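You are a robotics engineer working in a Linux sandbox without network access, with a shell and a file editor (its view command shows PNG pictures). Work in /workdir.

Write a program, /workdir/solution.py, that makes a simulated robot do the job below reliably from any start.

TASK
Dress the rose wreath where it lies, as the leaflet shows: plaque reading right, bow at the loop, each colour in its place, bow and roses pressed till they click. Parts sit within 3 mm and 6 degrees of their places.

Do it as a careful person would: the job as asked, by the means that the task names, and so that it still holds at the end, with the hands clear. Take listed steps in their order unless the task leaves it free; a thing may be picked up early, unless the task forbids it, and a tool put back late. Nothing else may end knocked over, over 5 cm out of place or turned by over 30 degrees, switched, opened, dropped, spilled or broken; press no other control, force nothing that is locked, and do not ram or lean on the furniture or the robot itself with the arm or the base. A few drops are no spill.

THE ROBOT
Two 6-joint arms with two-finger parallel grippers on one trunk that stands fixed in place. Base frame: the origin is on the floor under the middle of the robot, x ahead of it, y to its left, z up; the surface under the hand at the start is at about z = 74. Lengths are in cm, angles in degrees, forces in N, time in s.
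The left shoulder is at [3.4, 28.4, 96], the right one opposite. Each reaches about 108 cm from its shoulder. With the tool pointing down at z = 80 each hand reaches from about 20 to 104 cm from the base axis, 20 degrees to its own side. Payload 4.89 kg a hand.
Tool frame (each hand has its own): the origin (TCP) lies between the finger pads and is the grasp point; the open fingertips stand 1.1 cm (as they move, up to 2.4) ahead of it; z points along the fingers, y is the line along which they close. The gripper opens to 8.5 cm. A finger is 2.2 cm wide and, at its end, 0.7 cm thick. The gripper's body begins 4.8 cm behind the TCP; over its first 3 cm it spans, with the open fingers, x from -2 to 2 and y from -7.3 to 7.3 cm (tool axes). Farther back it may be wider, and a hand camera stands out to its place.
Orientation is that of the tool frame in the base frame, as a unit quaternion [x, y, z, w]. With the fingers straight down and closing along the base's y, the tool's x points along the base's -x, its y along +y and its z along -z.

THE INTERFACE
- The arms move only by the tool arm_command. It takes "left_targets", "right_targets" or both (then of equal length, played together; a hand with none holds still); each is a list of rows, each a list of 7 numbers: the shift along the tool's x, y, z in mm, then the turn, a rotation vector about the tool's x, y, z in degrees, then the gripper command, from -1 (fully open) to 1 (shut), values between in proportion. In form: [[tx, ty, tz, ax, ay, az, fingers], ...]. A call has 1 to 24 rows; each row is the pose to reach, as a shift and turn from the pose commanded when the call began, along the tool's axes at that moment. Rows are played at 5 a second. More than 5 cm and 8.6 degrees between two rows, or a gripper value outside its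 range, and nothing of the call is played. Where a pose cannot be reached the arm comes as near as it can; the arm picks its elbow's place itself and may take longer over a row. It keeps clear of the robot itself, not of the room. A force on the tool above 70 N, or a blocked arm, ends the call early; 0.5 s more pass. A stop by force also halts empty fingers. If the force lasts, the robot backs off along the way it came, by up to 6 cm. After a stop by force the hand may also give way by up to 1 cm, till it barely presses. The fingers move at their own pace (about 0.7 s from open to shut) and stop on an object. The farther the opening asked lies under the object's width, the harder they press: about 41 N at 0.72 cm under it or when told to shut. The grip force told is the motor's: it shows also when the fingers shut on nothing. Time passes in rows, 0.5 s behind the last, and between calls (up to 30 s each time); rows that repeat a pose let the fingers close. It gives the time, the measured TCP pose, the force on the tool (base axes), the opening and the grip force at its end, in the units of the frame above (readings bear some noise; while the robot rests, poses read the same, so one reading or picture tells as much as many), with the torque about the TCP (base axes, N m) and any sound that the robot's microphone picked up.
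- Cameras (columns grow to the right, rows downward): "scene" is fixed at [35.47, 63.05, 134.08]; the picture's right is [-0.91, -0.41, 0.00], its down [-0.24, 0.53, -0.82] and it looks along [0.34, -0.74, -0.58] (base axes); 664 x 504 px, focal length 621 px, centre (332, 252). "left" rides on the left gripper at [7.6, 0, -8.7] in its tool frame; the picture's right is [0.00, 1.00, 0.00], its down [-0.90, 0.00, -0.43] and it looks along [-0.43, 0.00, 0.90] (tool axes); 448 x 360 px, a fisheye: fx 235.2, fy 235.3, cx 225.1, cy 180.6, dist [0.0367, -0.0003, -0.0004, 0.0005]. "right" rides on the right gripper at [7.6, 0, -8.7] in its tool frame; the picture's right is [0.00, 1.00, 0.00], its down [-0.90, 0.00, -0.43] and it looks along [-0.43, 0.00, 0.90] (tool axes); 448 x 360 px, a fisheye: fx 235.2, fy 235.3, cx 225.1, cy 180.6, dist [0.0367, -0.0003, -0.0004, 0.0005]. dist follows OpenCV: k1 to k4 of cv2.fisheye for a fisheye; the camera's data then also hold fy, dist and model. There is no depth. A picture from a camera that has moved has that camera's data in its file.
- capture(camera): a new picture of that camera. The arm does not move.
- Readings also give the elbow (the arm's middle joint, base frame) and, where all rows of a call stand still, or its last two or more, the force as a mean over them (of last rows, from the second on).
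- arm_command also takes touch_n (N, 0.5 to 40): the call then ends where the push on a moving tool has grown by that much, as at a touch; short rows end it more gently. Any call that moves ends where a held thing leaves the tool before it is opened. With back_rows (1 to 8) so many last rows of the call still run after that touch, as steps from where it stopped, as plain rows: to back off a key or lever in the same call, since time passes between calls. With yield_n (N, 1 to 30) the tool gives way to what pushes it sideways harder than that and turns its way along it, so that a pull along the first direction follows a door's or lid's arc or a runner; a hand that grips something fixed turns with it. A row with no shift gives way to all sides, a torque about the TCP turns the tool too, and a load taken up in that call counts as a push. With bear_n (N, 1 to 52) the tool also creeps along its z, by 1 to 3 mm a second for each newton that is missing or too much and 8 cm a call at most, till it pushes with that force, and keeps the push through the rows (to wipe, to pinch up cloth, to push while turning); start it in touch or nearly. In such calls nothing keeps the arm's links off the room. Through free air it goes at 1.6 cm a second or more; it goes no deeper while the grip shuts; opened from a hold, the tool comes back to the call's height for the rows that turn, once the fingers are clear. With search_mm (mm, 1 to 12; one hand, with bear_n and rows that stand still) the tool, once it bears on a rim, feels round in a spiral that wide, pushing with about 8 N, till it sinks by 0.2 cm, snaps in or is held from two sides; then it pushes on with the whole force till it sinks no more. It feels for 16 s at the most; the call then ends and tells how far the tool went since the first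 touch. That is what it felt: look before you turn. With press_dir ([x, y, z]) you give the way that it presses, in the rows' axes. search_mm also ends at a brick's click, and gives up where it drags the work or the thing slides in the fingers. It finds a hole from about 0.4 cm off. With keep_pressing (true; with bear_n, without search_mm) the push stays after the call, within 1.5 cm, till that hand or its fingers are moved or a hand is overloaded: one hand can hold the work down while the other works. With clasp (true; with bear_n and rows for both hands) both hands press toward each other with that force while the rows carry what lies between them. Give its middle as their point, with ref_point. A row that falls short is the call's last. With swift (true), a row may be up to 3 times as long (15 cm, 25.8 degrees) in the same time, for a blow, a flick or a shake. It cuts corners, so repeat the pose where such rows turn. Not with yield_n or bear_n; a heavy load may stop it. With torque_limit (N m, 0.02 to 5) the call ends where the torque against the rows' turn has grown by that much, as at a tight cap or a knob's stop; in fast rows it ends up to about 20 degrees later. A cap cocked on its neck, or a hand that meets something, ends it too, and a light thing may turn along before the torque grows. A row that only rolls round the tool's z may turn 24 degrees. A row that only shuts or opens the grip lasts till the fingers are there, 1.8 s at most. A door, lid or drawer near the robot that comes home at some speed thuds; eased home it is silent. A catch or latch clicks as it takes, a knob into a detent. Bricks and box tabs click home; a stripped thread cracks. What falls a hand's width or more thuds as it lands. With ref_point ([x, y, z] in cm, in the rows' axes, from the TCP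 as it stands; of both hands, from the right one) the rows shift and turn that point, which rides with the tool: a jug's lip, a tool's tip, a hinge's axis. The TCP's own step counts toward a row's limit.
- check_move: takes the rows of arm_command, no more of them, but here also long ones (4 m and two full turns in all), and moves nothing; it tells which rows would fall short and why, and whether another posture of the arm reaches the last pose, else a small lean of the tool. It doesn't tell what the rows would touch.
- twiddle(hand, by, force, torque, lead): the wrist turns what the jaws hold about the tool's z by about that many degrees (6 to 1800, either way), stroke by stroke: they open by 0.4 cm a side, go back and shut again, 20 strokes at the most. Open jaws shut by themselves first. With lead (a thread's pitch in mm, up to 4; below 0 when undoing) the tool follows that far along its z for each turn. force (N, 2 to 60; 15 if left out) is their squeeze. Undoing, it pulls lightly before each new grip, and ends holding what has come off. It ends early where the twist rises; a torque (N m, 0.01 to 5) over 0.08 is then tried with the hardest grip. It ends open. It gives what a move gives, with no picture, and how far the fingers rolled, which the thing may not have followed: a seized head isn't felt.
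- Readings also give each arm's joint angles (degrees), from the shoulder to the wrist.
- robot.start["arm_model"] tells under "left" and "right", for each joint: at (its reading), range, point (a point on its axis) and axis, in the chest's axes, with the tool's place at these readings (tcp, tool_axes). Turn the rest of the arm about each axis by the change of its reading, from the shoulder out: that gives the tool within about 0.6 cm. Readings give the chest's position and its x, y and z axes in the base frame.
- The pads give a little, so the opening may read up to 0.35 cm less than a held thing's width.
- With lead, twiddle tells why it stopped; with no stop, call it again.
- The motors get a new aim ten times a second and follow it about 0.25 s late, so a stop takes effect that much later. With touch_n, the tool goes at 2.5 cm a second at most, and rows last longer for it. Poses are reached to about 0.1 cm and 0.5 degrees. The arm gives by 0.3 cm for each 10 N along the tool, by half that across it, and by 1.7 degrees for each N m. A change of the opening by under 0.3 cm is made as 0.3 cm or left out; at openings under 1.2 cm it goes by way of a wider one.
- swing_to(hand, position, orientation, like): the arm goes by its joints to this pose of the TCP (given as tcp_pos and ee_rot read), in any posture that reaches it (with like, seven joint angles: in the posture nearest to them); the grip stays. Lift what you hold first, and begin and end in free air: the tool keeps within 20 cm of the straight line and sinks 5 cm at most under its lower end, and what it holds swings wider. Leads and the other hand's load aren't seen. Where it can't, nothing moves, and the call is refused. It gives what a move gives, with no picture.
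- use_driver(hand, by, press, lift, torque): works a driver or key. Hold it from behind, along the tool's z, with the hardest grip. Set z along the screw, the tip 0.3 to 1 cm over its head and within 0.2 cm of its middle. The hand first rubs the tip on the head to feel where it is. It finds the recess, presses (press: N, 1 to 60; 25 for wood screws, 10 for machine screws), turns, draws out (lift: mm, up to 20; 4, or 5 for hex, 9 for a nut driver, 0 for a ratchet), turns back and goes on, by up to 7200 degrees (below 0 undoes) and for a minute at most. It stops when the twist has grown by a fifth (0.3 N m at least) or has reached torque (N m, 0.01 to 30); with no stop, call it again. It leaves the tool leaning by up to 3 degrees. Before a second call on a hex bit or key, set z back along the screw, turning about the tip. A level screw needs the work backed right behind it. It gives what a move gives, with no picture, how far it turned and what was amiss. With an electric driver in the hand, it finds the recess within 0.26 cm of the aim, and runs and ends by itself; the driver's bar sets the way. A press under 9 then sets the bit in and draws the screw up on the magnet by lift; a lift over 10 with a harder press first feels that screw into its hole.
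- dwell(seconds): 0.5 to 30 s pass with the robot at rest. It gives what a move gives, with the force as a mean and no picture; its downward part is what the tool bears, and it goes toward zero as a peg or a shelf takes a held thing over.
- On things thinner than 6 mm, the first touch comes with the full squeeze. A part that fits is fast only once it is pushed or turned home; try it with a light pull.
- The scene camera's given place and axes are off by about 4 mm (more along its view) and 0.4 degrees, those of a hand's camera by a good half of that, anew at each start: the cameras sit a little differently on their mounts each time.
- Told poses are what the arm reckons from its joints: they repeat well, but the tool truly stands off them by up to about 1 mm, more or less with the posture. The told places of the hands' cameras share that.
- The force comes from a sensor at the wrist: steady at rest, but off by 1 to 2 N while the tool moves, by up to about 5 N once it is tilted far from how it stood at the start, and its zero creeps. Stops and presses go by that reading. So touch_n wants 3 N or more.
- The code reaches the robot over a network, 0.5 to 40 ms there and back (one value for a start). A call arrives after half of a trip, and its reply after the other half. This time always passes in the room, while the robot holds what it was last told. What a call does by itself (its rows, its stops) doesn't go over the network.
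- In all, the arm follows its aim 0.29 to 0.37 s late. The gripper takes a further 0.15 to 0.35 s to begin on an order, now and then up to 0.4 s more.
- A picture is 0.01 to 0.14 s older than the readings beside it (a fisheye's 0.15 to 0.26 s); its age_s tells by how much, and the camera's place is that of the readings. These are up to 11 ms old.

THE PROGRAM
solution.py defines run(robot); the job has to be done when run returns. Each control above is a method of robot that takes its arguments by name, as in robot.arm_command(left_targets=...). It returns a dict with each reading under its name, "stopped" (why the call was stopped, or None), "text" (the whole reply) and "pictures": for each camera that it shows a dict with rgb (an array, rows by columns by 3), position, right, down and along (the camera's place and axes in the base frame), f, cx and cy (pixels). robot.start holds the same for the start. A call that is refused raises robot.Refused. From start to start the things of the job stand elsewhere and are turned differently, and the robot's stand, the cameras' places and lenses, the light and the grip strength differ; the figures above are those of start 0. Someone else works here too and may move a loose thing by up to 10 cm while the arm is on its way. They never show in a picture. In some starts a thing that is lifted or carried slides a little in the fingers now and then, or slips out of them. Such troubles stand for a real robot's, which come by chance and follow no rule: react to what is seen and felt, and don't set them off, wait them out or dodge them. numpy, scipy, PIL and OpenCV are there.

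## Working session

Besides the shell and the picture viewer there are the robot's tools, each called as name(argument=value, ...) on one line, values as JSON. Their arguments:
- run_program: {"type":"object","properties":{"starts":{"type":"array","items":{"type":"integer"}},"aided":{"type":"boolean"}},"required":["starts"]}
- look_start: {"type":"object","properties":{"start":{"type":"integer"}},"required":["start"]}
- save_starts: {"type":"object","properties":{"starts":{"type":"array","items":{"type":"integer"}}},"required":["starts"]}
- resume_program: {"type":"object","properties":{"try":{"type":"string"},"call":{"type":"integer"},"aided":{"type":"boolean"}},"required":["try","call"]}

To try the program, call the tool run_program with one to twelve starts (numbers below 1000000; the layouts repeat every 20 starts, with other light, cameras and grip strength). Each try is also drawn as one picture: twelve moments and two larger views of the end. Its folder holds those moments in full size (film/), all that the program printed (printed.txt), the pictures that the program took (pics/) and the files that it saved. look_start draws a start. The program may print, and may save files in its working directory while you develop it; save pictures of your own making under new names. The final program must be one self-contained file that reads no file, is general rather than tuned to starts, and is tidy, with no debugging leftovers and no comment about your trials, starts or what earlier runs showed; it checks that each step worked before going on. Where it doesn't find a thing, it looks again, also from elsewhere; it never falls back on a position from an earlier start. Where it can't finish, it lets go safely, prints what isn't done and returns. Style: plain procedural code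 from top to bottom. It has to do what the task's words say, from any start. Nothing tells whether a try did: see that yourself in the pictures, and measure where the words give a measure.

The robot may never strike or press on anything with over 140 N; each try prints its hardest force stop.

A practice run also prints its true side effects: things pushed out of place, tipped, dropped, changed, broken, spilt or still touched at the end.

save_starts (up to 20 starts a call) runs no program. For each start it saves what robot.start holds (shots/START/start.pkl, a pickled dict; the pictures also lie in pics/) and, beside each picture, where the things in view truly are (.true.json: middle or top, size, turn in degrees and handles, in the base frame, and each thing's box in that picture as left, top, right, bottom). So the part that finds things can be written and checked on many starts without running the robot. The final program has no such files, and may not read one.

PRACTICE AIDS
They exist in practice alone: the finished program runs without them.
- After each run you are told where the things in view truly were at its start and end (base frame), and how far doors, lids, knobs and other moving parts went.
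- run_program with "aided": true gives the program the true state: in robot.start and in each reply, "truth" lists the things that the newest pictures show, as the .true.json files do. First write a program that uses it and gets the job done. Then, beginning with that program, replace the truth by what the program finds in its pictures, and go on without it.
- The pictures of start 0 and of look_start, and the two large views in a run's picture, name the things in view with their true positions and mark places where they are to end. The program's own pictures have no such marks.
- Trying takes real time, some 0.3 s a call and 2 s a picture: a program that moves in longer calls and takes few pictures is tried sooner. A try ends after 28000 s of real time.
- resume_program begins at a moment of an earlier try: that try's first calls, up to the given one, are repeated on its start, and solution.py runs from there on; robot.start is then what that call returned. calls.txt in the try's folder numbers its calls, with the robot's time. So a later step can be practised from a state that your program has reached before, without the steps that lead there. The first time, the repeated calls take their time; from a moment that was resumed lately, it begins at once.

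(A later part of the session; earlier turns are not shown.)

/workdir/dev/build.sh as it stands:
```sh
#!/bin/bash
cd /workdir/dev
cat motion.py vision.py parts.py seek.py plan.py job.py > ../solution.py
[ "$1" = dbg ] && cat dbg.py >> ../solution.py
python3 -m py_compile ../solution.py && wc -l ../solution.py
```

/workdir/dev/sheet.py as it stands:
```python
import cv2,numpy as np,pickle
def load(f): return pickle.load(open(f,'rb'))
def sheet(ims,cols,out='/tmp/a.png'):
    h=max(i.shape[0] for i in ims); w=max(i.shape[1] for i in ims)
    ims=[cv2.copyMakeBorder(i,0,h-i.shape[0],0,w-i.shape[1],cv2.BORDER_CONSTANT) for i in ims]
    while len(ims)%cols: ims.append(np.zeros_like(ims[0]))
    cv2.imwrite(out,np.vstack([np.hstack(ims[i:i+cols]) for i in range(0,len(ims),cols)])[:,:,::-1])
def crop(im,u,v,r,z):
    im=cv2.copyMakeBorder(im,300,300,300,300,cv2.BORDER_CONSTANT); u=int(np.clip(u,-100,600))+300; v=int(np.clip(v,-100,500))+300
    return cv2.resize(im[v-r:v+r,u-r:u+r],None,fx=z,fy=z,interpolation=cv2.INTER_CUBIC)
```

```bash
cd /workdir/dev; cat vision.py parts.py
```

```text
# ---------------------------------------------------------------- cameras

def corrected(raw, fix):
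    """A picture with its camera's place and axes, put right by the mount's error (shift, turn)."""
    axes = np.array([raw["right"], raw["down"], raw["along"]]).T
    return dict(raw, raw=raw, at=raw["position"] + axes @ fix[:3],
                axes=axes @ Rot.from_rotvec(fix[3:], degrees=True).as_matrix())


def project(pic, points):
    d = (np.asarray(points) - pic["at"]) @ pic["axes"]
    side = np.hypot(d[..., 0], d[..., 1]) + 1e-9
    off = np.arctan2(side, d[..., 2])
    if "dist" in pic:
        scale = off * np.polyval([*pic["dist"][::-1], 1.0], off * off) / side
    else:
        scale = np.tan(np.minimum(off, 1.5)) / side
    return d[..., :2] * scale[..., None] * [pic["f"], pic.get("fy", pic["f"])] + [pic["cx"], pic["cy"]]


def sample(image, uv):
    uv = uv.astype(np.float32)
    return cv2.remap(image, uv[..., 0], uv[..., 1], cv2.INTER_LINEAR)


def level_grid(middle, half, cell):
    """Points of a level square round the middle; rows run along x, columns along y."""
    steps = np.arange(-round(half / cell), round(half / cell) + 1) * cell
    x, y = np.meshgrid(steps, steps, indexing="ij")
    return np.asarray(middle) + np.stack([x, y, 0 * x], -1)


def blur(image, sigma):
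    return cv2.GaussianBlur(image.astype(np.float32), (0, 0), sigma)


def log_grey(pic):
    return np.log(pic["rgb"].astype(np.float32).mean(2) + 12)


# ---------------------------------------------------------------- the ring

HOLES = np.array([[7.5 * np.cos(a), -7.5 * np.sin(a), 0] for a in np.radians(40 * np.arange(9))]
                 + [[0, 2.4, 0], [0, -2.4, 0]])


def on_ring(ring, points):
    """Base-frame places of points given in the ring's frame: x to the loop, z = 0 on its top."""
    return np.asarray(points, float) @ turn(UP, ring[3]).T + ring[:3]


def rough_ring(pics, top):
    """The ring's middle: a light band with green leaves round a dark inside. None if it isn't seen."""
    grid = level_grid([65, 0, top], 50, 0.4)
    r = np.linalg.norm(level_grid([0, 0, 0], 12, 0.4), axis=-1)
    band, inside, outside = [(m / m.sum()).astype(np.float32) for m in
                             ((r > 5.8) & (r < 9), r < 4.6, (r > 10.2) & (r < 11.5))]
    total = 0
    for pic in pics:
        uv = project(pic, grid)
        rgb = np.log(sample(pic["rgb"], uv).astype(np.float32) + 12)
        green = np.minimum(rgb[..., 1] - rgb[..., 0], rgb[..., 1] - rgb[..., 2])
        grey = np.maximum(rgb.mean(2), np.log(50))
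        light = np.minimum(cv2.filter2D(grey, -1, band - inside), cv2.filter2D(grey, -1, band - outside))
        leaves = cv2.filter2D(np.clip(green - blur(green, 8), 0, 0.2), -1, band)
        total = total + np.maximum(light, 0) * leaves
    best = np.unravel_index(np.argmax(total), total.shape)
    return grid[best] if total[best] > 0.003 else None


def darkness(pic, grid):
    """How much each grid point looks like a small dark hole with light wood all round it."""
    grey = sample(log_grey(pic), project(pic, grid))
    soft = blur(grey, 1.0)
    around = [np.roll(soft, (round(5.5 * np.cos(a)), round(5.5 * np.sin(a))), (0, 1)) for a in np.arange(12) * np.pi / 6]
    return np.clip(np.min(around, 0) - soft, 0, 0.8)


def match_ring(pics, middle):
    """The ring's place and turn, from the pattern of its holes."""
    grid = level_grid(middle, 12, 0.1)
    dark = blur(sum(cv2.dilate(darkness(pic, grid), np.ones((5, 5), np.uint8)) for pic in pics), 1.5) / len(pics)
    best = (-1, None)
    for yaw in np.arange(-180, 180, 1.0):
        cells = np.round(HOLES @ turn(UP, yaw).T * 10).astype(int) + 120
        score = sum(dark[i - 30:i + 31, j - 30:j + 31] for i, j, _ in cells) / len(HOLES)
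        i, j = np.unravel_index(np.argmax(score), score.shape)
        if score[i, j] > best[0]:
            best = (score[i, j], np.r_[grid[i + 90, j + 90], yaw])
    return best[1]


def hole_pixel(pic, place, reach):
    """Where the hole near this place lies in the picture; None if it isn't plainly seen."""
    grid = level_grid(place, 1.6, 0.1)
    dark = darkness(pic, grid) * (np.linalg.norm(grid - place, axis=-1) <= reach)
    if dark.max() < 0.3:
        return None
    spot = grid[np.unravel_index(np.argmax(blur(dark, 1.0)), dark.shape)]
    for _ in range(2):
        grid = level_grid(spot, 0.6, 0.04)
        grey = sample(pic["rgb"].astype(np.float32).mean(2), project(pic, grid))
        r = np.linalg.norm(grid - spot, axis=-1)
        light = np.median(grey[(r > 0.45) & (r < 0.6)])
        weight = np.clip((light - grey) / (light - grey[r < 0.3].min() + 1e-6), 0.25, 0.6) - 0.25
        weight *= r < 0.45
        spot = np.tensordot(weight, grid, 2) / max(weight.sum(), 1e-9)
    return project(pic, spot) if 0.12 < np.count_nonzero(weight) * 0.04 ** 2 < 0.5 else None


def fit_ring(pics, ring):
    """Fits the ring's place and turn, at its given height, and the camera's mount to the holes in the pictures."""
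    x = np.r_[ring, np.zeros(6)]
    for reach in (0.9, 0.4):
        sights = [(pic["raw"], hole, hole_pixel(corrected(pic["raw"], x[4:]), on_ring(x[:4], hole), reach))
                  for pic in pics for hole in HOLES]
        sights = [sight for sight in sights if sight[2] is not None]
        if len(sights) < len(HOLES):
            return ring, np.zeros(6), np.inf

        def misfit(x):
            errors = [project(corrected(raw, x[4:]), on_ring(x[:4], hole)) - uv for raw, hole, uv in sights]
            return np.r_[np.ravel(errors), 100 * (x[2] - ring[2]), x[4:]]
        fit = least_squares(misfit, x, loss="soft_l1", f_scale=0.7)
        x = fit.x
    return x[:4], x[4:], np.sqrt(np.mean(fit.fun ** 2))


# ---------------------------------------------------------------- colours

# Each material's range of log(R/G), log(B/G), with grey half way between the ring's white and the board's blue.
TINTS = {"board": [(-0.15, 0.11), (-0.02, 0.02)], "white": [(0.02, -0.01), (0.10, -0.12)],
         "wood": [(0.17, -0.23), (0.50, -0.85)], "leaf": [(-0.02, -0.22), (-0.09, -0.85)],
         "yellow": [(0.11, -0.29), (0.35, -1.20)], "pink": [(0.25, 0.08), (1.10, 0.35)],
         "purple": [(0.15, 0.22), (0.55, 0.85)], "plaque": [(0.06, 0.05), (0.08, 0.17)],
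         "bow": [(-0.38, 0.00), (-1.30, -0.03)]}


def tint(rgb):
    light = np.log(rgb.astype(np.float32) + 6)
    return light[..., ::2] - light[..., 1:2]


def colour_cast(pics, ring):
    """The tint that a camera gives to grey, taken from the ring's face and the board round it."""
    white = np.concatenate([HOLES[:9] * f for f in (0.8, 0.88, 1.12, 1.2)])
    board = np.concatenate([HOLES[1:9] * f - 1.4 * UP for f in (1.45, 1.5, 1.55)])
    middles = []
    for points in (white, board):
        rgb = np.concatenate([sample(blur(pic["rgb"], 1), project(pic, on_ring(ring, points))[None])[0] for pic in pics])
        middles.append(np.median(tint(rgb[rgb.mean(1) > 45]), 0))
    return np.mean(middles, 0)


def materials(rgb, cast):
    """For each material, how likely each pixel is to show it."""
    rgb = blur(rgb, 0.7)
    seen = tint(rgb) - cast
    noise = 0.022 + 1.5 / (rgb.mean(2) + 6)
    odds = {}
    for name, (a, b) in TINTS.items():
        line = np.subtract(b, a)
        along = np.clip((seen - a) @ line / (line @ line), 0, 1)
        odds[name] = (1 + (((seen - a - along[..., None] * line) ** 2).sum(2) / noise ** 2) / 6) ** -4
    total = sum(odds.values())
    lit = np.clip((rgb.max(2) - 22) / 14, 0, 1)
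    return {name: (lit * v / total).astype(np.float32) for name, v in odds.items()} | {"lit": lit}


# ---------------------------------------------------------------- the parts
# A part's frame: the origin in the middle of its underside, z up, x towards the loop once it is in place.

def circle(radius, z, count=12, y=0.0):
    a = np.arange(count) * 2 * np.pi / count
    return np.c_[radius * np.cos(a), radius * np.sin(a) + y, np.full(count, z)]


def box(xs, ys, zs):
    return np.array([(x, y, z) for x in xs for y in ys for z in zs], float)


def peg(length, y=0.0):
    return np.concatenate([circle(0.25, 0, 8, y), circle(0.25, 0.1 - length, 8, y), circle(0.17, -length, 8, y)])


def rose_shape():
    head = [circle(r, z) for r, z in ((0.7, 0.05), (1.3, 0.4), (1.72, 0.95), (1.45, 1.4), (0.7, 1.72))]
    return [np.concatenate(head)]


def bow_shape():
    band = [(0.4, 0.62), (1.7, 0.22), (2.35, 0.2), (2.6, 0.68), (2.35, 1.16), (1.7, 1.14), (0.4, 0.72)]
    edges = [box(np.array([-1, 1]) * (0.22 + 0.3 * y), [y], [z]) for y, z in band]
    half = [np.concatenate(pair) for pair in zip(edges, edges[1:])]
    half += [np.array([(-0.3, 0.0, 0), (-0.1, 0.45, 0), (-2.5, 1.35, 0), tip]) for tip in ((-2.7, 2.15, 0), (-3.2, 0.95, 0))]
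    return half + [piece * [1, -1, 1] for piece in half] + [box((-0.5, 0.5), (-0.42, 0.42), (0.1, 1.15))]


def plaque_outline(z):
    corner = circle(1.15, z, 16)
    return np.concatenate([corner + shift for shift in box((-0.65, 0.65), (-2.8, 2.8), [0])])


ROSE = dict(body=rose_shape(), pegs=[0.0], peg_length=1.0, middle=0.9, top=1.8, lies_at=51, radius=1.75, blob=0.9, round=True)
BOW = dict(body=bow_shape(), pegs=[0.0], peg_length=1.0, middle=0.6, top=1.2, lies_at=58, radius=3.2, blob=1.0, round=False)
PLAQUE = dict(body=[plaque_outline(0.6)], pegs=[2.4, -2.4], peg_length=0.8, middle=0.6, top=0.6, lies_at=27, radius=4.1,
              blob=1.5, round=False)
# Each kind goes by the name of the material that it shows; "wood" is the plaque lying on its face.
PARTS = {"pink": ROSE, "yellow": ROSE, "purple": ROSE, "bow": BOW, "plaque": PLAQUE,
         "wood": dict(PLAQUE, body=[np.concatenate([plaque_outline(0), plaque_outline(0.6)])], middle=0.3)}
for shape in PARTS.values():
    shape["outward"] = [np.array([unit(v) for v in piece - piece.mean(0)]) for piece in shape["body"]]

PALM = ((-2.0, 2.0), (-7.4, 7.4), (-9.0, -4.8))


def finger_boxes(opening):
    """The fingers as boxes in the tool's frame: tip, pad with its back, and knuckle."""
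    w, tip = opening / 2, tip_ahead(opening)
    half = [((-1.1, 1.1), (w, w + 0.7), (tip - 0.7, tip)), ((-1.1, 1.1), (w, w + 1.45), (tip - 4.2, tip - 0.7)),
            ((-2.0, 2.0), (w, w + 3.4), (tip - 6.5, tip - 4.2))]
    return half + [(xs, (-ys[0], -ys[1]), zs) for xs, ys, zs in half]


def part_points(kind, place):
    """The corners of a part's body and pegs."""
    part = PARTS[kind]
    return place[0] + np.concatenate(part["body"] + [peg(part["peg_length"], y) for y in part["pegs"]]) @ place[1].T


def unhidden(pic, hand_pose, opening, load=None):
    """The pixels of a hand's picture that its own gripper and its load leave free."""
    p, R = hand_pose
    mask = np.ones(pic["rgb"].shape[:2], np.uint8)
    pieces = [box(*[np.linspace(*ends, 4) for ends in sides]) for sides in finger_boxes(opening) + [PALM]]
    for piece in pieces + ([part_points(*load)] if load else []):
        cv2.fillConvexPoly(mask, cv2.convexHull(np.round(project(pic, p + piece @ R.T)).astype(np.int32)), 0)
    return mask.astype(np.float32)


def window(pic, middle, half, cell):
    """A cut-out round a place as a pinhole camera would see it, with what each pixel is made of."""
    reach = np.linalg.norm(middle - pic["at"])
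    axes = swing(pic["axes"][:, 2], middle - pic["at"]) @ pic["axes"]
    flat = level_grid([0, 0, reach], half, cell).transpose(1, 0, 2)
    uv = project(pic, pic["at"] + flat @ axes.T)
    rgb = sample(pic["rgb"], uv)
    lens = np.array([[reach / cell, 0, len(flat) // 2], [0, reach / cell, len(flat) // 2], [0, 0, 1]]) @ axes.T
    view = dict(rgb=rgb, lens=lens, at=pic["at"], **materials(rgb, pic["cast"]))
    view["free"] = view["lit"] * sample(pic["free"], uv)
    return view


def pixels(view, points):
    h = (points - view["at"]) @ view["lens"].T
    return h[:, :2] / h[:, 2:]


def silhouette(view, pieces):
    """The pixels that convex pieces cover in a cut-out."""
    mask = np.zeros(view["rgb"].shape[:2], np.uint8)
    if pieces:
        corners = np.round(16 * pixels(view, np.concatenate(pieces))).astype(np.int32)
        first = 0
        for piece in pieces:
            cv2.fillConvexPoly(mask, cv2.convexHull(corners[first:first + len(piece)]), 1, cv2.LINE_8, 4)
            first += len(piece)
    return mask


def climb(score, start, spread, rounds, crowd=20):
    """Seeks the highest score near a start by a shrinking random search."""
    random = np.random.default_rng(0)
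    middle, spread = np.array(start, float), np.array(spread, float)
    best = (score(middle), middle)
    for _ in range(rounds):
        tries = middle + spread * random.standard_normal((crowd, len(middle)))
        scores = np.array([score(x) for x in tries])
        good = tries[np.argsort(-scores)[:crowd // 4]]
        spread = 0.6 * spread + 0.4 * np.sqrt(((good - middle) ** 2).mean(0))
        middle = good.mean(0)
        best = max(best, (scores.max(), good[0]), (score(middle), middle), key=lambda pair: pair[0])
    return best


def nudged(kind, place, x):
    """A part's place shifted by x[:3] and turned about its middle by x[3:6] degrees."""
    p, R = place
    middle = PARTS[kind]["middle"]
    R1 = R @ cv2.Rodrigues(np.radians(x[3:6]))[0]
    return p + x[:3] + middle * (R[:, 2] - R1[:, 2]), R1


def prepare(views, kind):
    """Adds to each cut-out what its pixels say for and against the part's body and its pegs."""
    for view in views:
        body = view[kind]
        if kind == "plaque":
            body = cv2.morphologyEx(body, cv2.MORPH_CLOSE, cv2.getStructuringElement(cv2.MORPH_ELLIPSE, (9, 9)))
        view["for body"] = view["free"] * (2 * body + PARTS[kind]["round"] * view["leaf"] - 1)
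        view["for peg"] = view["free"] * (2 * (view["wood"] + view["yellow"] + view["leaf"]) - 1)
        view["for underside"] = view["free"] * (2 * (view["wood"] + view["leaf"]) - 1) - view["for body"]


def agreement(views, kind, place, swell=0.0):
    """How well the part at this place explains the cut-outs, in pixels. Swell allows for blurred colours."""
    (p, R), part = place, PARTS[kind]
    body = [p + (piece + swell * outward) @ R.T for piece, outward in zip(part["body"], part["outward"])]
    stem = [p + piece @ R.T for piece in [peg(part["peg_length"])] + part["round"] * [circle(0.65, 0)]]
    total = 0.0
    for view in views:
        mask = silhouette(view, body)
        total += view["for body"][mask > 0].sum()
        if len(part["pegs"]) == 1:
            shown = silhouette(view, stem)
            total += view["for peg"][shown > mask].sum()
            if (view["at"] - p) @ R[:, 2] < 0:
                total += view["for underside"][shown & mask > 0].sum()
    return total


def likeness(view, kind, place):
    """The share of the part's visible outline that has the part's colour, and the share that is visible."""
    p, R = place
    mask = silhouette(view, [p + piece @ R.T for piece in PARTS[kind]["body"]]) > 0
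    seen = view["free"][mask].sum()
    return 0.5 + 0.5 * view["for body"][mask].sum() / max(seen, 1), seen / max(mask.sum(), 1)


def blob_middle(pics, kind, guess):
    """The place where the lines of sight to the part's colour meet."""
    radius = PARTS[kind]["radius"]
    for _ in range(3):
        A, b = 0.02 * np.eye(3), 0.02 * guess
        for pic in pics:
            view = window(pic, guess, radius + 1.5, 0.12)
            weight = cv2.erode(view[kind] * view["free"], np.ones((2, 2), np.uint8))
            rows, columns = np.indices(weight.shape)
            weight = weight * (np.hypot(rows - len(rows) // 2, columns - len(rows) // 2) < (radius + 1.2) / 0.12)
            if weight.sum() > 25:
                ray = unit(np.linalg.solve(view["lens"], [(weight * columns).sum(), (weight * rows).sum(), weight.sum()]))
                across = np.eye(3) - np.outer(ray, ray)
                A, b = A + across, b + across @ pic["at"]
        guess = np.linalg.solve(A, b)
    return guess


def attitudes(kind):
    """A spread of ways in which the part may lie."""
    count = 80 if PARTS[kind]["round"] else 60
    z = 1 - (np.arange(count) + 0.5) * 2 / count
    ups = np.c_[np.sqrt(1 - z * z) * np.cos(2.4 * np.arange(count)), np.sqrt(1 - z * z) * np.sin(2.4 * np.arange(count)), z]
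    yaws = [0] if PARTS[kind]["round"] else np.arange(0, 360 if kind == "bow" else 180, 20)
    ups = ups[{"plaque": z > 0.2, "wood": z < -0.2}.get(kind, z < 1)]
    return [swing(UP, up) @ turn(UP, yaw) for up in ups for yaw in yaws]


def fit_part(pics, kind, guess):
    """The part's place and axes from pictures taken from several sides, and how well they fit (0 to 1)."""
    part = PARTS[kind]
    middle = blob_middle(pics, kind, guess)
    views = [window(pic, middle, part["radius"] + 1.3, 0.06) for pic in pics]
    prepare(views, kind)
    heart = np.array([-0.65 if kind == "bow" else 0, 0, part["middle"]])
    places = [(middle - R @ heart, R) for R in attitudes(kind)]
    places.sort(key=lambda place: -agreement(views, kind, place))
    spin = 0 if part["round"] else 1
    results = []
    for place in places:
        if len(results) < 5 and all(unlike(kind, place[1], R) > 35 for _, _, R in results):
            score, x = climb(lambda x: agreement(views, kind, nudged(kind, place, x)), np.zeros(6),
                             [0.2, 0.2, 0.2, 9, 9, 9 * spin], 9, 16)
            results.append((score * (1 + 0.04 * place[1][2, 2]), nudged(kind, place, x), place[1]))
    place = max(results, key=lambda result: result[0])[1]
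    _, x = climb(lambda x: agreement(views, kind, nudged(kind, place, x), x[6]), np.zeros(7),
                 [0.1, 0.1, 0.15, 4, 4, 3 * spin, 0.06], 25, 24)
    place = nudged(kind, place, x)
    if kind == "plaque" and not reads_right(pics, place):
        place = place[0], place[1] @ turn(UP, 180)
    return place, np.median([likeness(view, kind, place)[0] for view in views])


def unlike(kind, A, B):
    return angle(A[:, 2], B[:, 2]) if PARTS[kind]["round"] else np.linalg.norm(rotvec(A.T @ B))


def reads_right(pics, place):
    """Whether the text's top is towards the place's x: the tall letters W and l stand in the word's left half."""
    p, R = place
    tall = box(np.arange(0.55, 1.0, 0.05), np.arange(0.0, 2.8, 0.05), [0.6])
    votes = 0.0
    for pic in pics:
        upright, inverted = [sample(log_grey(pic), project(pic, p + (tall * [s, s, 1]) @ R.T)[None]) for s in (1, -1)]
        votes += np.clip(upright.mean() - np.percentile(upright, 10) - inverted.mean() + np.percentile(inverted, 10), -0.15, 0.15)
    return votes > 0
```

```bash
cd /workdir/dev; cat seek.py; cat t21.py; cat t12.py; cat lib.py
```

```text
def spot_parts(pics, middle, half):
    """The parts that the pictures show round a place, as (kind, place), the plainest first."""
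    cell, layers = 0.2, []
    maps = [materials(pic["rgb"], pic["cast"]) for pic in pics]
    for height in (-1.0, -0.3, 0.4):
        grid = level_grid(middle + height * UP, half, cell)
        shown, seen = {kind: 0 for kind in PARTS}, 0
        for pic, colours in zip(pics, maps):
            uv, rays = project(pic, grid), grid - pic["at"]
            weight = sample(pic["free"], uv) * np.clip(-rays[..., 2] / np.linalg.norm(rays, axis=-1) - 0.5, 0, 0.2) * 5
            seen = seen + weight * sample(colours["lit"], uv)
            shown = {kind: shown[kind] + weight * sample(colours[kind], uv) for kind in PARTS}
        layers.append((grid, {kind: blur(shown[kind], PARTS[kind]["blob"] / cell)
                              / np.maximum(blur(seen, PARTS[kind]["blob"] / cell), 0.5) for kind in PARTS}))
    found, places = [], np.array([grid for grid, _ in layers])
    for kind in PARTS:
        strength = np.array([shares[kind] for _, shares in layers])
        strength[:, strength.max(0) < cv2.dilate(strength.max(0), np.ones((9, 9)))] = 0
        for _ in range(12):
            best = np.unravel_index(np.argmax(strength), strength.shape)
            if strength[best] < (0.55 if kind == "wood" else 0.28):
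                break
            found.append((kind, places[best], float(strength[best])))
            strength[np.linalg.norm(places[..., :2] - places[best][:2], axis=-1) < 1.5 * PARTS[kind]["radius"]] = 0
    return [(kind, p) for kind, p, _ in sorted(found, key=lambda part: -part[2])]


def warmth(rgb):
    """How much warmer in colour than the table in the first rows each pixel is, shadows allowed for."""
    light = np.log(rgb.mean(2) + 6)
    shade = np.clip(np.percentile(light[:60], 80) - light, -0.3, 1.1)
    seen = tint(rgb) - shade[..., None] * np.float32([0.085, -0.15])
    red, blue = np.moveaxis(seen - np.median(seen[:60], (0, 1)), -1, 0)
    return np.clip(np.min([1.6 * red, -blue, 4 * red + blue + 0.1], 0) / 0.16, 0, 1)


def sight_peg(pic, tip, up):
    """Finds a peg near where it is thought to be. Gives two points on its line, its tip and one further up, or None."""
    ray = unit(tip - pic["at"])
    across = unit(np.cross(up, ray))
    plane = np.array([np.cross(ray, across), across, ray])
    cell = 0.03
    flat = level_grid([0, 0, 0], 2.4, cell)
    rgb = sample(blur(pic["rgb"], 0.5), project(pic, tip + flat @ plane))
    warm = warmth(rgb)
    best = (0.3, None)
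    for slant in range(-40, 41, 10):
        s, t, _ = np.moveaxis(level_grid([0, 0, 0], 0.9, cell) @ turn(UP, slant), -1, 0)
        zones = [(s > 0) & (s < 0.68) & (abs(t - middle) < half) for middle, half in ((0, 0.25), (0.4, 0.15), (-0.4, 0.15))]
        zones.append((s < 0) & (s > -0.25) & (abs(t) < 0.22))
        inside, *outside = [cv2.filter2D(warm, -1, zone / zone.sum()) for zone in zones]
        contrast = (inside - 0.75 * np.mean(outside, 0) - 0.25 * np.max(outside, 0)) * (np.linalg.norm(flat, axis=-1) < 1.3)
        if contrast.max() > best[0]:
            best = (contrast.max(), np.r_[flat[np.unravel_index(np.argmax(contrast), contrast.shape)][:2], slant])
    state["contrast"] = best[0]
    if best[1] is None:
        return None
    shades = blur(np.dstack([warm, np.sqrt(rgb.mean(2))]), 1.0)
    rim = np.concatenate([box(np.arange(0.15, 0.75, 0.04), (-0.25, 0.25), [0]), box([0], np.arange(-0.12, 0.13, 0.03), [0])])
    flank = rim[:, 0] > 0
    outward = 0.04 * np.where(flank[:, None], rim * [0, 4, 0], [-1, 0, 0])

    def sharpness(x):
        places = (np.array([rim + outward, rim - outward]) @ turn(UP, x[2]).T)[..., :2] + x[:2]
        outer, inner = sample(shades, places[..., ::-1] / cell + len(flat) // 2)
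        warmer, lighter = (inner - outer).T
        return np.tanh(np.hypot(np.maximum(warmer, 0), 0.3 * flank * lighter)).sum()
    _, x = climb(sharpness, best[1], [0.04, 0.04, 5], 20)
    return tip + (np.r_[x[:2], 0] + np.outer([0, 1], turn(UP, x[2])[:, 0])) @ plane


def fit_held(kind, held, shots):
    """Where the part sits in the tool's frame, from the pegs as the other hand saw them; None if the views disagree.
    Each shot is a picture and the holder's pose. What stays put while the holder rolls is the arms' own error."""
    part = PARTS[kind]
    tips = np.array([(0, y, -part["peg_length"]) for y in part["pegs"]])
    sights = []
    for pic, (p, R) in shots:
        for tip in tips:
            line = sight_peg(pic, p + R @ (held[0] + held[1] @ tip), R @ held[1][:, 2])
            if line is not None:
                sights.append((pic["at"], p, R, tip, line))

    def misfit(x):
        origin, axes = nudged(kind, held, x)
        errors = []
        for eye, p, R, tip, line in sights:
            ray, up = unit(line[0] - eye), R @ axes[:, 2]
            across = unit(np.cross(line[1] - line[0], ray))
            along = np.cross(ray, across)
            off = p + R @ (origin + axes @ tip) + x[6:] - line[0]
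            errors += [off @ across / 0.025, (off @ along - 0.17 * abs(up @ ray)) / 0.05, up @ across / 0.045]
        return np.r_[errors, x / [0.4, 0.4, 0.4, 12, 12, 3, 0.15, 0.15, 0.15]]
    while len(sights) >= 2 + len(tips):
        fit = least_squares(misfit, np.zeros(9), loss="soft_l1", f_scale=2.0)
        state["fit"] = fit
        errors = np.abs(fit.fun[:-9]).reshape(-1, 3).max(1)
        if errors.max() < 4:
            return nudged(kind, held, fit.x)
        del sights[np.argmax(errors)]
    return None
exec(open('lib.py').read())
from scipy.spatial import cKDTree
rb=Rb(); rb.start=load('../shots/13/start.pkl'); begin(rb)
for C in ([70.9,8.5,76.2],[61,-6.5,76.2],[76,8.5,76.2]):
  state['ring']={h:np.r_[C,0] for h in HANDS}
  for hand in HANDS:
    spot=np.array([C[0]-25,0,C[2]+5]); sight=turn([1,0,0],55*SIDE[hand])@DOWN; vp=spot-sight@(12.5*UP+CAMERA_AT); V=vp+hand_points(1.5)@sight.T
    out=[]
    for tilt in (0,25,-25):
      held=(np.array([0,0,2.6]),(turn([0,1,0],tilt)@DOWN).T); tips=held[0]-held[1][:,2]; ds=[];zs=[];obl=[];st=[]
      for roll in range(-130,121,10):
        R = turn([1, 0, 0], -35 * SIDE[hand]) @ DOWN @ turn(UP, roll)
        a0=90-angle(R @ held[1][:, 2], sight[:, 2]); askew = np.clip(a0, -12, 12); R = turn([1, 0, 0], -askew * SIDE[hand]) @ R
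        P=spot-R@tips+hand_points(3.3)@R.T; ds.append(cKDTree(V).query(P)[0].min()); zs.append(P[:,2].min()); obl.append(abs(90-angle(R @ held[1][:, 2], sight[:, 2]))); st.append(strain(hand,spot-R@tips,R))
      out.append(f'{min(ds):.1f} z{min(zs):.1f} o{max(obl):.0f} s{max(st):.1f}')
    print(C,hand,out,'viewer z %.1f'%V[:,2].min(),strain(OTHER[hand],vp,sight))
for f in ('motion','vision','parts','seek','plan'): exec(open(f+'.py').read())
from sheet import *; import glob,json,time,sys
np.set_printoptions(precision=1,suppress=True,linewidth=200)
class Rb: pass
def true_place(t,C):
    """approximate pose from the truth record"""
    kind=[k for k in PARTS if k in t['name']][0]; c=np.array(t['centre']); tilt=t['tilt']; R=turn(UP,t['yaw']+90)
    if kind=='bow':
        R=R@(turn([0,1,0],tilt) if tilt>45 else turn([1,0,0],tilt)); off=[-1.1,0,.12]
        if tilt<45 and R[:2,2]@(C+[10,18,0]-c)[:2]>0: R=turn(UP,t['yaw']+90)@turn([1,0,0],-tilt)
    elif kind=='plaque':
        R=R@turn([0,1,0],tilt); off=[0,0,-.1]
        rest=C+[10,-18,0]
        if R[:2,2]@(rest-c)[:2]>0: R=turn(UP,t['yaw']+90)@turn([0,1,0],-tilt)
    else:
        off=[0,0,.4]; rel=c-C; blk=np.array([np.clip(rel[0],-8,2),np.sign(rel[1])*np.clip(abs(rel[1]),13.5,22.5)])
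        away=rel[:2]-blk; R=turn(UP,np.degrees(np.arctan2(away[1],away[0])))@turn([0,1,0],tilt)
    return kind,(c-R@off,R)
for s in range(20):
    rb=Rb(); rb.start=load(f'../shots/{s}/start.pkl'); begin(rb)
    T={}
    for f in sorted(glob.glob(f'../shots/{s}/pics/*.true.json')):
        for t in json.load(open(f))['things']: T[(t['name'],tuple(t['centre']))]=t
    T=list(T.values()); C=np.array([t for t in T if 'ring' in t['name']][0]['centre'])+[-1.4,0,.7]
    P=[true_place(t,C) for t in T if any(k in t['name'] for k in('rose','bow','plaque'))]
    state.update(ring={h:np.r_[C,0] for h in HANDS},done=[],loose=[(k,p+R[:,2]*PARTS[k]['middle']) for k,(p,R) in P])
    out=[]; t0=time.time()
    for kind in ('plaque','bow','pink','yellow','purple'):
        while True:
            slots=[i for i,(k,_) in enumerate(SLOTS) if k==kind and i not in state['done']]
            if not slots: break
            slot,i,hands=assign(slots); state['loose'].pop(i); _,place=P.pop(i)
            h=hands[0]
            for direct in (True,False):
                c,g=plan_grasp(h,slot,place,direct)
                if not g: out.append(f'{kind}!!NONE')
                elif (c>.8 and kind in('bow','plaque')) or c>1.7 or not direct:
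                    grip,(p,R),held=g; tilt=angle(held[1][:,2],-UP); gc=held[0]+held[1]@(grip['height']*UP)
                    out.append(f"{kind[:2] if direct else 'RELAY'}{h[0]} t{angle(place[1][:,2],UP):.0f} w{grip['width']} l{angle(R[:,2],-UP):.0f}+{tilt:.0f} b{tip_ahead(grip['width'])-gc[2]:.2f} s{gc[0]:.1f} c{c:.1f}")
                if c<2.2: break
            state['done'].append(slot)
    print(s,'%.0fs'%(time.time()-t0),' | '.join(out),flush=True)
for f in ('motion','vision','parts','seek','plan','job'): exec(open('/workdir/dev/'+f+'.py').read())
from sheet import *; import glob,json,time,sys
np.set_printoptions(precision=2,suppress=True,linewidth=200)
class Rb: pass
def fat(p): return dict(p,free=p['free'].astype(np.float32))
def peg_overlay(pic,tip,up,z=3,r=45):
    line=sight_peg(pic,tip,up); uv0=project(pic,tip).round().astype(int)
    im=crop(pic['rgb'],*uv0,r,z).copy(); f=lambda p:tuple(np.round((project(pic,p)-uv0+r+.5)*z).astype(int))
    cv2.circle(im,f(tip),3,(0,0,255),1); cv2.line(im,f(tip),f(tip+up),(0,0,255),1)
    if line is not None: cv2.line(im,f(line[0]),f(line[1]),(0,255,0),1)
    cv2.putText(im,'%.2f'%state['contrast'],(5,20),0,.6,(255,0,0),1); return im
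```

```bash
cd /workdir/dev; sed -i 's/turn(\[1, 0, 0\], -askew \* SIDE\[hand\])/turn([1, 0, 0], askew * SIDE[hand])/' job.py t21.py; grep -n askew job.py; python3 t21.py
sed -i 's/c,g=plan_grasp(h,slot,place,direct)/c,g=plan_grasp(h,kind,place,slot if direct else None)/; s/held\[1\]@(grip\[.height.\]\*UP)/held[1]@np.array(grip["point"])/' t12.py; timeout 500 python3 t12.py
```

```text
243:            askew = np.clip(90 - angle(R @ held[1][:, 2], sight[:, 2]), -12, 12)
244:            R = turn([1, 0, 0], askew * SIDE[hand]) @ R
[70.9, 8.5, 76.2] left ['2.8 z80.8 o0 s0.2', '1.9 z80.3 o13 s0.2', '1.5 z80.3 o13 s0.2'] viewer z 80.1 0.0012244136587744765
[70.9, 8.5, 76.2] right ['2.8 z80.8 o0 s0.2', '1.5 z80.3 o13 s0.2', '1.5 z80.3 o13 s0.2'] viewer z 80.1 0.0012442926971543507
[61, -6.5, 76.2] left ['2.8 z80.8 o0 s0.2', '1.9 z80.3 o13 s0.2', '1.5 z80.3 o13 s0.2'] viewer z 80.1 0.001890921328378893
[61, -6.5, 76.2] right ['2.8 z80.8 o0 s0.2', '1.5 z80.3 o13 s0.2', '1.5 z80.3 o13 s0.2'] viewer z 80.1 0.0019188805813613336
[76, 8.5, 76.2] left ['2.8 z80.8 o0 s0.2', '1.9 z80.3 o13 s0.2', '1.5 z80.3 o13 s0.2'] viewer z 80.1 0.00100917142690091
[76, 8.5, 76.2] right ['2.8 z80.8 o0 s0.2', '1.5 z80.3 o13 s0.2', '1.5 z80.3 o13 s0.2'] viewer z 80.1 0.0010259099917115091
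0 2s 
1 3s bol t30 w1.3 l30+0 b0.45 s0.0 c1.0
2 3s plr t28 w3.55 l47+40 b0.15 s2.2 c4.2 | RELAYr t28 w3.55 l5+25 b0.86 s2.2 c1.0
3 3s pll t27 w7.85 l17+10 b0.30 s0.3 c1.2
4 2s bol t30 w1.3 l20+10 b0.30 s0.0 c1.0
5 3s plr t27 w7.85 l17+10 b0.30 s0.3 c1.5 | bol t58 w5.2 l18+40 b0.15 s-0.0 c3.6 | RELAYl t58 w5.2 l2+60 b0.45 s0.0 c0.0
6 3s bol t30 w1.3 l15+15 b0.15 s-0.0 c1.5
7 3s bol t58 w5.2 l18+40 b0.30 s0.6 c2.5 | RELAYl t58 w5.2 l2+60 b0.45 s0.6 c0.3
8 3s plr t27 w7.85 l7+20 b0.15 s0.3 c2.0 | bol t30 w1.3 l20+10 b0.30 s0.0 c0.9
9 3s plr t27 w7.85 l17+10 b0.30 s-0.3 c1.1 | bow!!NONE | RELAYl t58 w5.2 l2+60 b0.45 s0.3 c0.3 | yel t63 w3.35 l38+25 b0.60 s0.0 c1.8
10 3s bol t30 w1.3 l20+10 b0.30 s0.0 c1.0
11 4s plr t27 w7.85 l12+15 b0.30 s-0.6 c2.2 | RELAYr t27 w7.85 l2+25 b0.30 s-0.0 c0.7 | bol t30 w1.3 l20+10 b0.30 s0.0 c1.0
12 3s plr t27 w7.85 l27+0 b0.30 s0.0 c1.8 | bol t58 w5.2 l18+40 b0.30 s0.3 c2.9 | RELAYl t58 w5.2 l2+60 b0.45 s0.6 c0.4
13 3s 
14 2s bol t58 w5.2 l28+30 b0.30 s0.0 c1.8 | pur t63 w3.35 l33+30 b0.60 s-0.0 c1.9
15 3s pll t0 w7.85 l0+0 b0.30 s0.0 c0.8 | bol t58 w5.2 l18+40 b0.30 s0.3 c2.1
16 3s plr t0 w7.85 l0+0 b0.30 s-0.3 c0.9 | yel t63 w3.35 l33+30 b0.60 s-0.0 c1.8
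17 4s 
18 3s 
19 1s plr t27 w7.85 l17+10 b0.30 s0.6 c2.1 | bol t30 w1.3 l30+0 b0.30 s0.0 c1.3
```

```bash
cd /workdir/dev; sed -i 's/sight\[:, 2\]), -12, 12)/sight[:, 2]), -10, 10)/' job.py; ./build.sh dbg; nproc; free -g
```

```text
1374 ../solution.py
2
               total        used        free      shared  buff/cache   available
Mem:               3           0           3           0           0           3
Swap:              0           0           0
```

run_program(starts=[0,1,2,5], aided=true)

```text
start 0: the program ran to its end; ended at 1015 s after 539 calls; force stops 0; side effects: wreath rose1 broken; wreath rose3 broken; wreath rose5 broken; picture: runs/011_start0/film.png
truly, at the start (base frame, cm): welcome plaque middle [85.9, -19.5, 75.8], turned -90.0 degrees; pink wreath rose middle [66.4, -23.3, 76.2], turned -170.0 degrees; yellow wreath rose middle [61.8, 14.0, 75.4], turned 144.0 degrees; purple wreath rose middle [80.0, 20.7, 75.8], turned 163.0 degrees; pink wreath rose middle [76.4, 13.5, 76.5], turned -90.0 degrees; yellow wreath rose middle [79.6, -23.2, 75.8], turned -63.0 degrees; purple wreath rose middle [63.4, -15.7, 75.4], turned 130.0 degrees; pink wreath rose middle [64.3, 26.3, 76.2], turned 50.0 degrees; yellow wreath rose middle [79.7, -16.6, 76.2], turned 127.0 degrees; card bow middle [84.9, 16.5, 76.2], turned -90.0 degrees; wreath ring middle [77.3, -1.5, 75.5], turned -90.0 degrees; wreath project board middle [78.9, -1.5, 75.0], turned -90.0 degrees
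truly, at the end (base frame, cm): welcome plaque middle [76.0, -1.5, 76.1], turned -90.0 degrees; pink wreath rose middle [81.6, -6.3, 76.6], turned -149.0 degrees; yellow wreath rose middle [69.0, 1.0, 76.6], turned 82.0 degrees; purple wreath rose middle [72.3, 4.9, 76.6], turned 179.0 degrees; pink wreath rose middle [77.3, 5.7, 76.6], turned -150.0 degrees; yellow wreath rose middle [77.2, -8.8, 76.6], turned -16.0 degrees; purple wreath rose middle [72.3, -7.9, 76.6], turned 96.0 degrees; pink wreath rose middle [69.0, -4.1, 76.6], turned 20.0 degrees; yellow wreath rose middle [81.6, 3.2, 76.6], turned -119.0 degrees; card bow middle [82.4, -1.5, 76.4], turned -90.0 degrees; wreath ring middle [77.4, -1.5, 75.5], turned -90.0 degrees; wreath project board middle [78.9, -1.5, 75.0], turned -90.0 degrees
bow: a hand did not get to its goal (stopped in row 4 (left hand): the held thing left the tool; the commanded pose is now the measured one); looking again
bow: a hand did not get to its goal (stopped in row 11 (left hand): the held thing left the tool; the commanded pose is now the measured one); looking again
pink: the part has slipped out; looking again
yellow: a hand did not get to its goal (stopped in row 15 (right hand): the held thing left the tool; the commanded pose is now the measured one); looking again
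purple: the fingers closed on nothing; looking again
the wreath is dressed

start 1: the program ran to its end; ended at 745 s after 395 calls; force stops 0; side effects: none; picture: runs/011_start1/film.png
truly, at the start (base frame, cm): welcome plaque middle [83.4, -21.0, 75.5], turned -19.0 degrees; pink wreath rose middle [65.3, -30.3, 75.8], turned 106.0 degrees; yellow wreath rose middle [64.4, 8.5, 76.5], turned -90.0 degrees; purple wreath rose middle [71.4, 14.5, 76.5], turned -90.0 degrees; pink wreath rose middle [71.4, 8.5, 76.5], turned -90.0 degrees; yellow wreath rose middle [71.4, -27.5, 76.5], turned -90.0 degrees; purple wreath rose middle [57.6, -23.8, 75.4], turned -153.0 degrees; pink wreath rose middle [62.3, 22.4, 76.2], turned 97.0 degrees; yellow wreath rose middle [71.4, -21.5, 76.5], turned -90.0 degrees; card bow middle [77.9, 14.5, 75.9], turned -52.0 degrees; wreath ring middle [72.3, -6.5, 75.5], turned -90.0 degrees; wreath project board middle [73.9, -6.5, 75.0], turned -90.0 degrees
truly, at the end (base frame, cm): welcome plaque middle [70.9, -6.6, 76.1], turned -89.0 degrees; pink wreath rose middle [76.6, -11.4, 76.6], turned -119.0 degrees; yellow wreath rose middle [76.6, -1.8, 76.6], turned -134.0 degrees; purple wreath rose middle [67.2, -0.2, 76.6], turned -30.0 degrees; pink wreath rose middle [72.2, 0.7, 76.6], turned -150.0 degrees; yellow wreath rose middle [64.0, -4.1, 76.6], turned -60.0 degrees; purple wreath rose middle [67.2, -13.0, 76.6], turned -18.0 degrees; pink wreath rose middle [64.0, -9.2, 76.6], turned 70.0 degrees; yellow wreath rose middle [72.2, -13.9, 76.6], turned -74.0 degrees; card bow middle [77.3, -6.6, 76.4], turned -90.0 degrees; wreath ring middle [72.4, -6.6, 75.5], turned -90.0 degrees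; wreath project board middle [73.9, -6.5, 75.0], turned -90.0 degrees
yellow: the fingers closed on nothing; looking again
the wreath is dressed

start 2: the program ran to its end; ended at 1662 s after 969 calls; force stops 0; side effects: none; picture: runs/011_start2/film.png
truly, at the start (base frame, cm): welcome plaque middle [76.8, -7.4, 75.5], turned -179.0 degrees; pink wreath rose middle [52.0, -8.7, 75.4], turned -49.0 degrees; yellow wreath rose middle [51.8, 25.1, 75.4], turned -129.0 degrees; purple wreath rose middle [66.4, 29.5, 76.5], turned -90.0 degrees; pink wreath rose middle [66.4, 23.5, 76.5], turned -90.0 degrees; yellow wreath rose middle [69.2, -12.6, 75.8], turned -131.0 degrees; purple wreath rose middle [59.4, -6.5, 76.5], turned -90.0 degrees; pink wreath rose middle [59.4, 34.1, 76.2], turned -74.0 degrees; yellow wreath rose middle [69.3, -5.0, 75.8], turned -78.0 degrees; card bow middle [79.3, 29.7, 75.9], turned -42.0 degrees; wreath ring middle [67.3, 8.5, 75.5], turned -90.0 degrees; wreath project board middle [68.9, 8.5, 75.0], turned -90.0 degrees
truly, at the end (base frame, cm): welcome plaque middle [65.9, 8.6, 76.1], turned -89.0 degrees; pink wreath rose middle [59.0, 6.0, 76.6], turned -17.0 degrees; yellow wreath rose middle [58.9, 11.1, 76.6], turned 171.0 degrees; purple wreath rose middle [45.8, 13.9, 75.4], turned -86.0 degrees; pink wreath rose middle [67.1, 15.9, 76.6], turned 166.0 degrees; yellow wreath rose middle [67.2, 1.4, 76.6], turned -79.0 degrees; purple wreath rose middle [62.3, 2.2, 76.6], turned -150.0 degrees; pink wreath rose middle [71.6, 3.9, 76.6], turned 57.0 degrees; yellow wreath rose middle [71.5, 13.4, 76.6], turned -120.0 degrees; card bow middle [72.3, 8.7, 76.4], turned -90.0 degrees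; wreath ring middle [67.3, 8.6, 75.5], turned -89.0 degrees; wreath project board middle [68.9, 8.5, 75.0], turned -90.0 degrees
ol; the commanded pose is now the measured one); looking again
bow: a hand did not get to its goal (stopped in row 6 (left hand): the held thing left the tool; the commanded pose is now the measured one); looking again
pink: a hand did not get to its goal (stopped in row 6 (left hand): the held thing left the tool; the commanded pose is now the measured one); looking again
pink: a hand did not get to its goal (stopped in row 11 (left hand): the held thing left the tool; the commanded pose is now the measured one); looking again
pink: a hand did not get to its goal (stopped in row 9 (left hand): the held thing left the tool; the commanded pose is now the measured one); looking again
purple: a hand did not get to its goal (stopped in row 15 (left hand): the held thing left the tool; the commanded pose is now the measured one); looking again
purple: the part is not made out; looking again
purple: the part is not made out; looking again
purple: the part is not made out; looking again
purple: the part is not made out; looking again
purple: the part is not made out; looking again
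purple: the part is not made out; looking again
purple: the part is not made out; looking again
purple: the part is not made out; looking again
purple: the part is not made out; looking again
purple: the part is not made out; looking again
purple: the part is not made out; looking again
purple: the part is not made out; looking again
purple: the part is not made out; looking again
purple: the part is not made out; looking again
purple: the part is not made out; looking again
purple: the part is not made out; looking again
purple: the part is not made out; looking again
purple: the part is not made out; looking again
purple: the part is not made out; looking again
purple: the part is not made out; looking again
purple: the part is not made out; looking again
purple: the part is not made out; looking again
purple: the part is not made out; looking again
purple: the part is not made out; looking again
purple: the part is not made out; looking again
purple: the part is not made out; looking again
purple: the part is not made out; looking again
purple: the part is not made out; looking again
purple: the part is not made out; looking again
purple: the part is not made out; looking again
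purple: the part is not made out; looking again
purple: the part is not made out; looking again
purple: the part is not made out; looking again
purple: the part is not made out; looking again
not done: purple

start 5: the program ran to its end; ended at 818 s after 410 calls; force stops 0; side effects: none; picture: runs/011_start5/film.png
truly, at the start (base frame, cm): welcome plaque middle [83.8, -14.8, 75.5], turned 124.0 degrees; pink wreath rose middle [64.4, -17.5, 76.5], turned -90.0 degrees; yellow wreath rose middle [57.8, 11.1, 75.4], turned 28.0 degrees; purple wreath rose middle [71.4, 24.5, 76.5], turned -90.0 degrees; pink wreath rose middle [71.4, 18.5, 76.5], turned -90.0 degrees; yellow wreath rose middle [71.4, -17.5, 76.5], turned -90.0 degrees; purple wreath rose middle [56.1, -15.7, 75.4], turned -32.0 degrees; pink wreath rose middle [59.6, 25.9, 76.2], turned 35.0 degrees; yellow wreath rose middle [74.6, -11.4, 75.8], turned -94.0 degrees; card bow middle [84.2, 19.3, 76.4], turned -103.0 degrees; wreath ring middle [72.3, 3.5, 75.5], turned -90.0 degrees; wreath project board middle [73.9, 3.5, 75.0], turned -90.0 degrees
truly, at the end (base frame, cm): welcome plaque middle [70.9, 3.4, 76.1], turned -90.0 degrees; pink wreath rose middle [76.5, -1.3, 76.6], turned -33.0 degrees; yellow wreath rose middle [76.5, 8.2, 76.6], turned -17.0 degrees; purple wreath rose middle [67.2, 9.9, 76.6], turned -45.0 degrees; pink wreath rose middle [72.1, 10.8, 76.6], turned 180.0 degrees; yellow wreath rose middle [63.9, 6.0, 76.6], turned -31.0 degrees; purple wreath rose middle [67.2, -2.9, 76.6], turned 88.0 degrees; pink wreath rose middle [63.9, 1.0, 76.6], turned 6.0 degrees; yellow wreath rose middle [72.1, -3.8, 76.6], turned -78.0 degrees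; card bow middle [77.2, 3.5, 76.4], turned -90.0 degrees; wreath ring middle [72.3, 3.5, 75.5], turned -90.0 degrees; wreath project board middle [73.9, 3.5, 75.0], turned -90.0 degrees
the wreath is dressed
```

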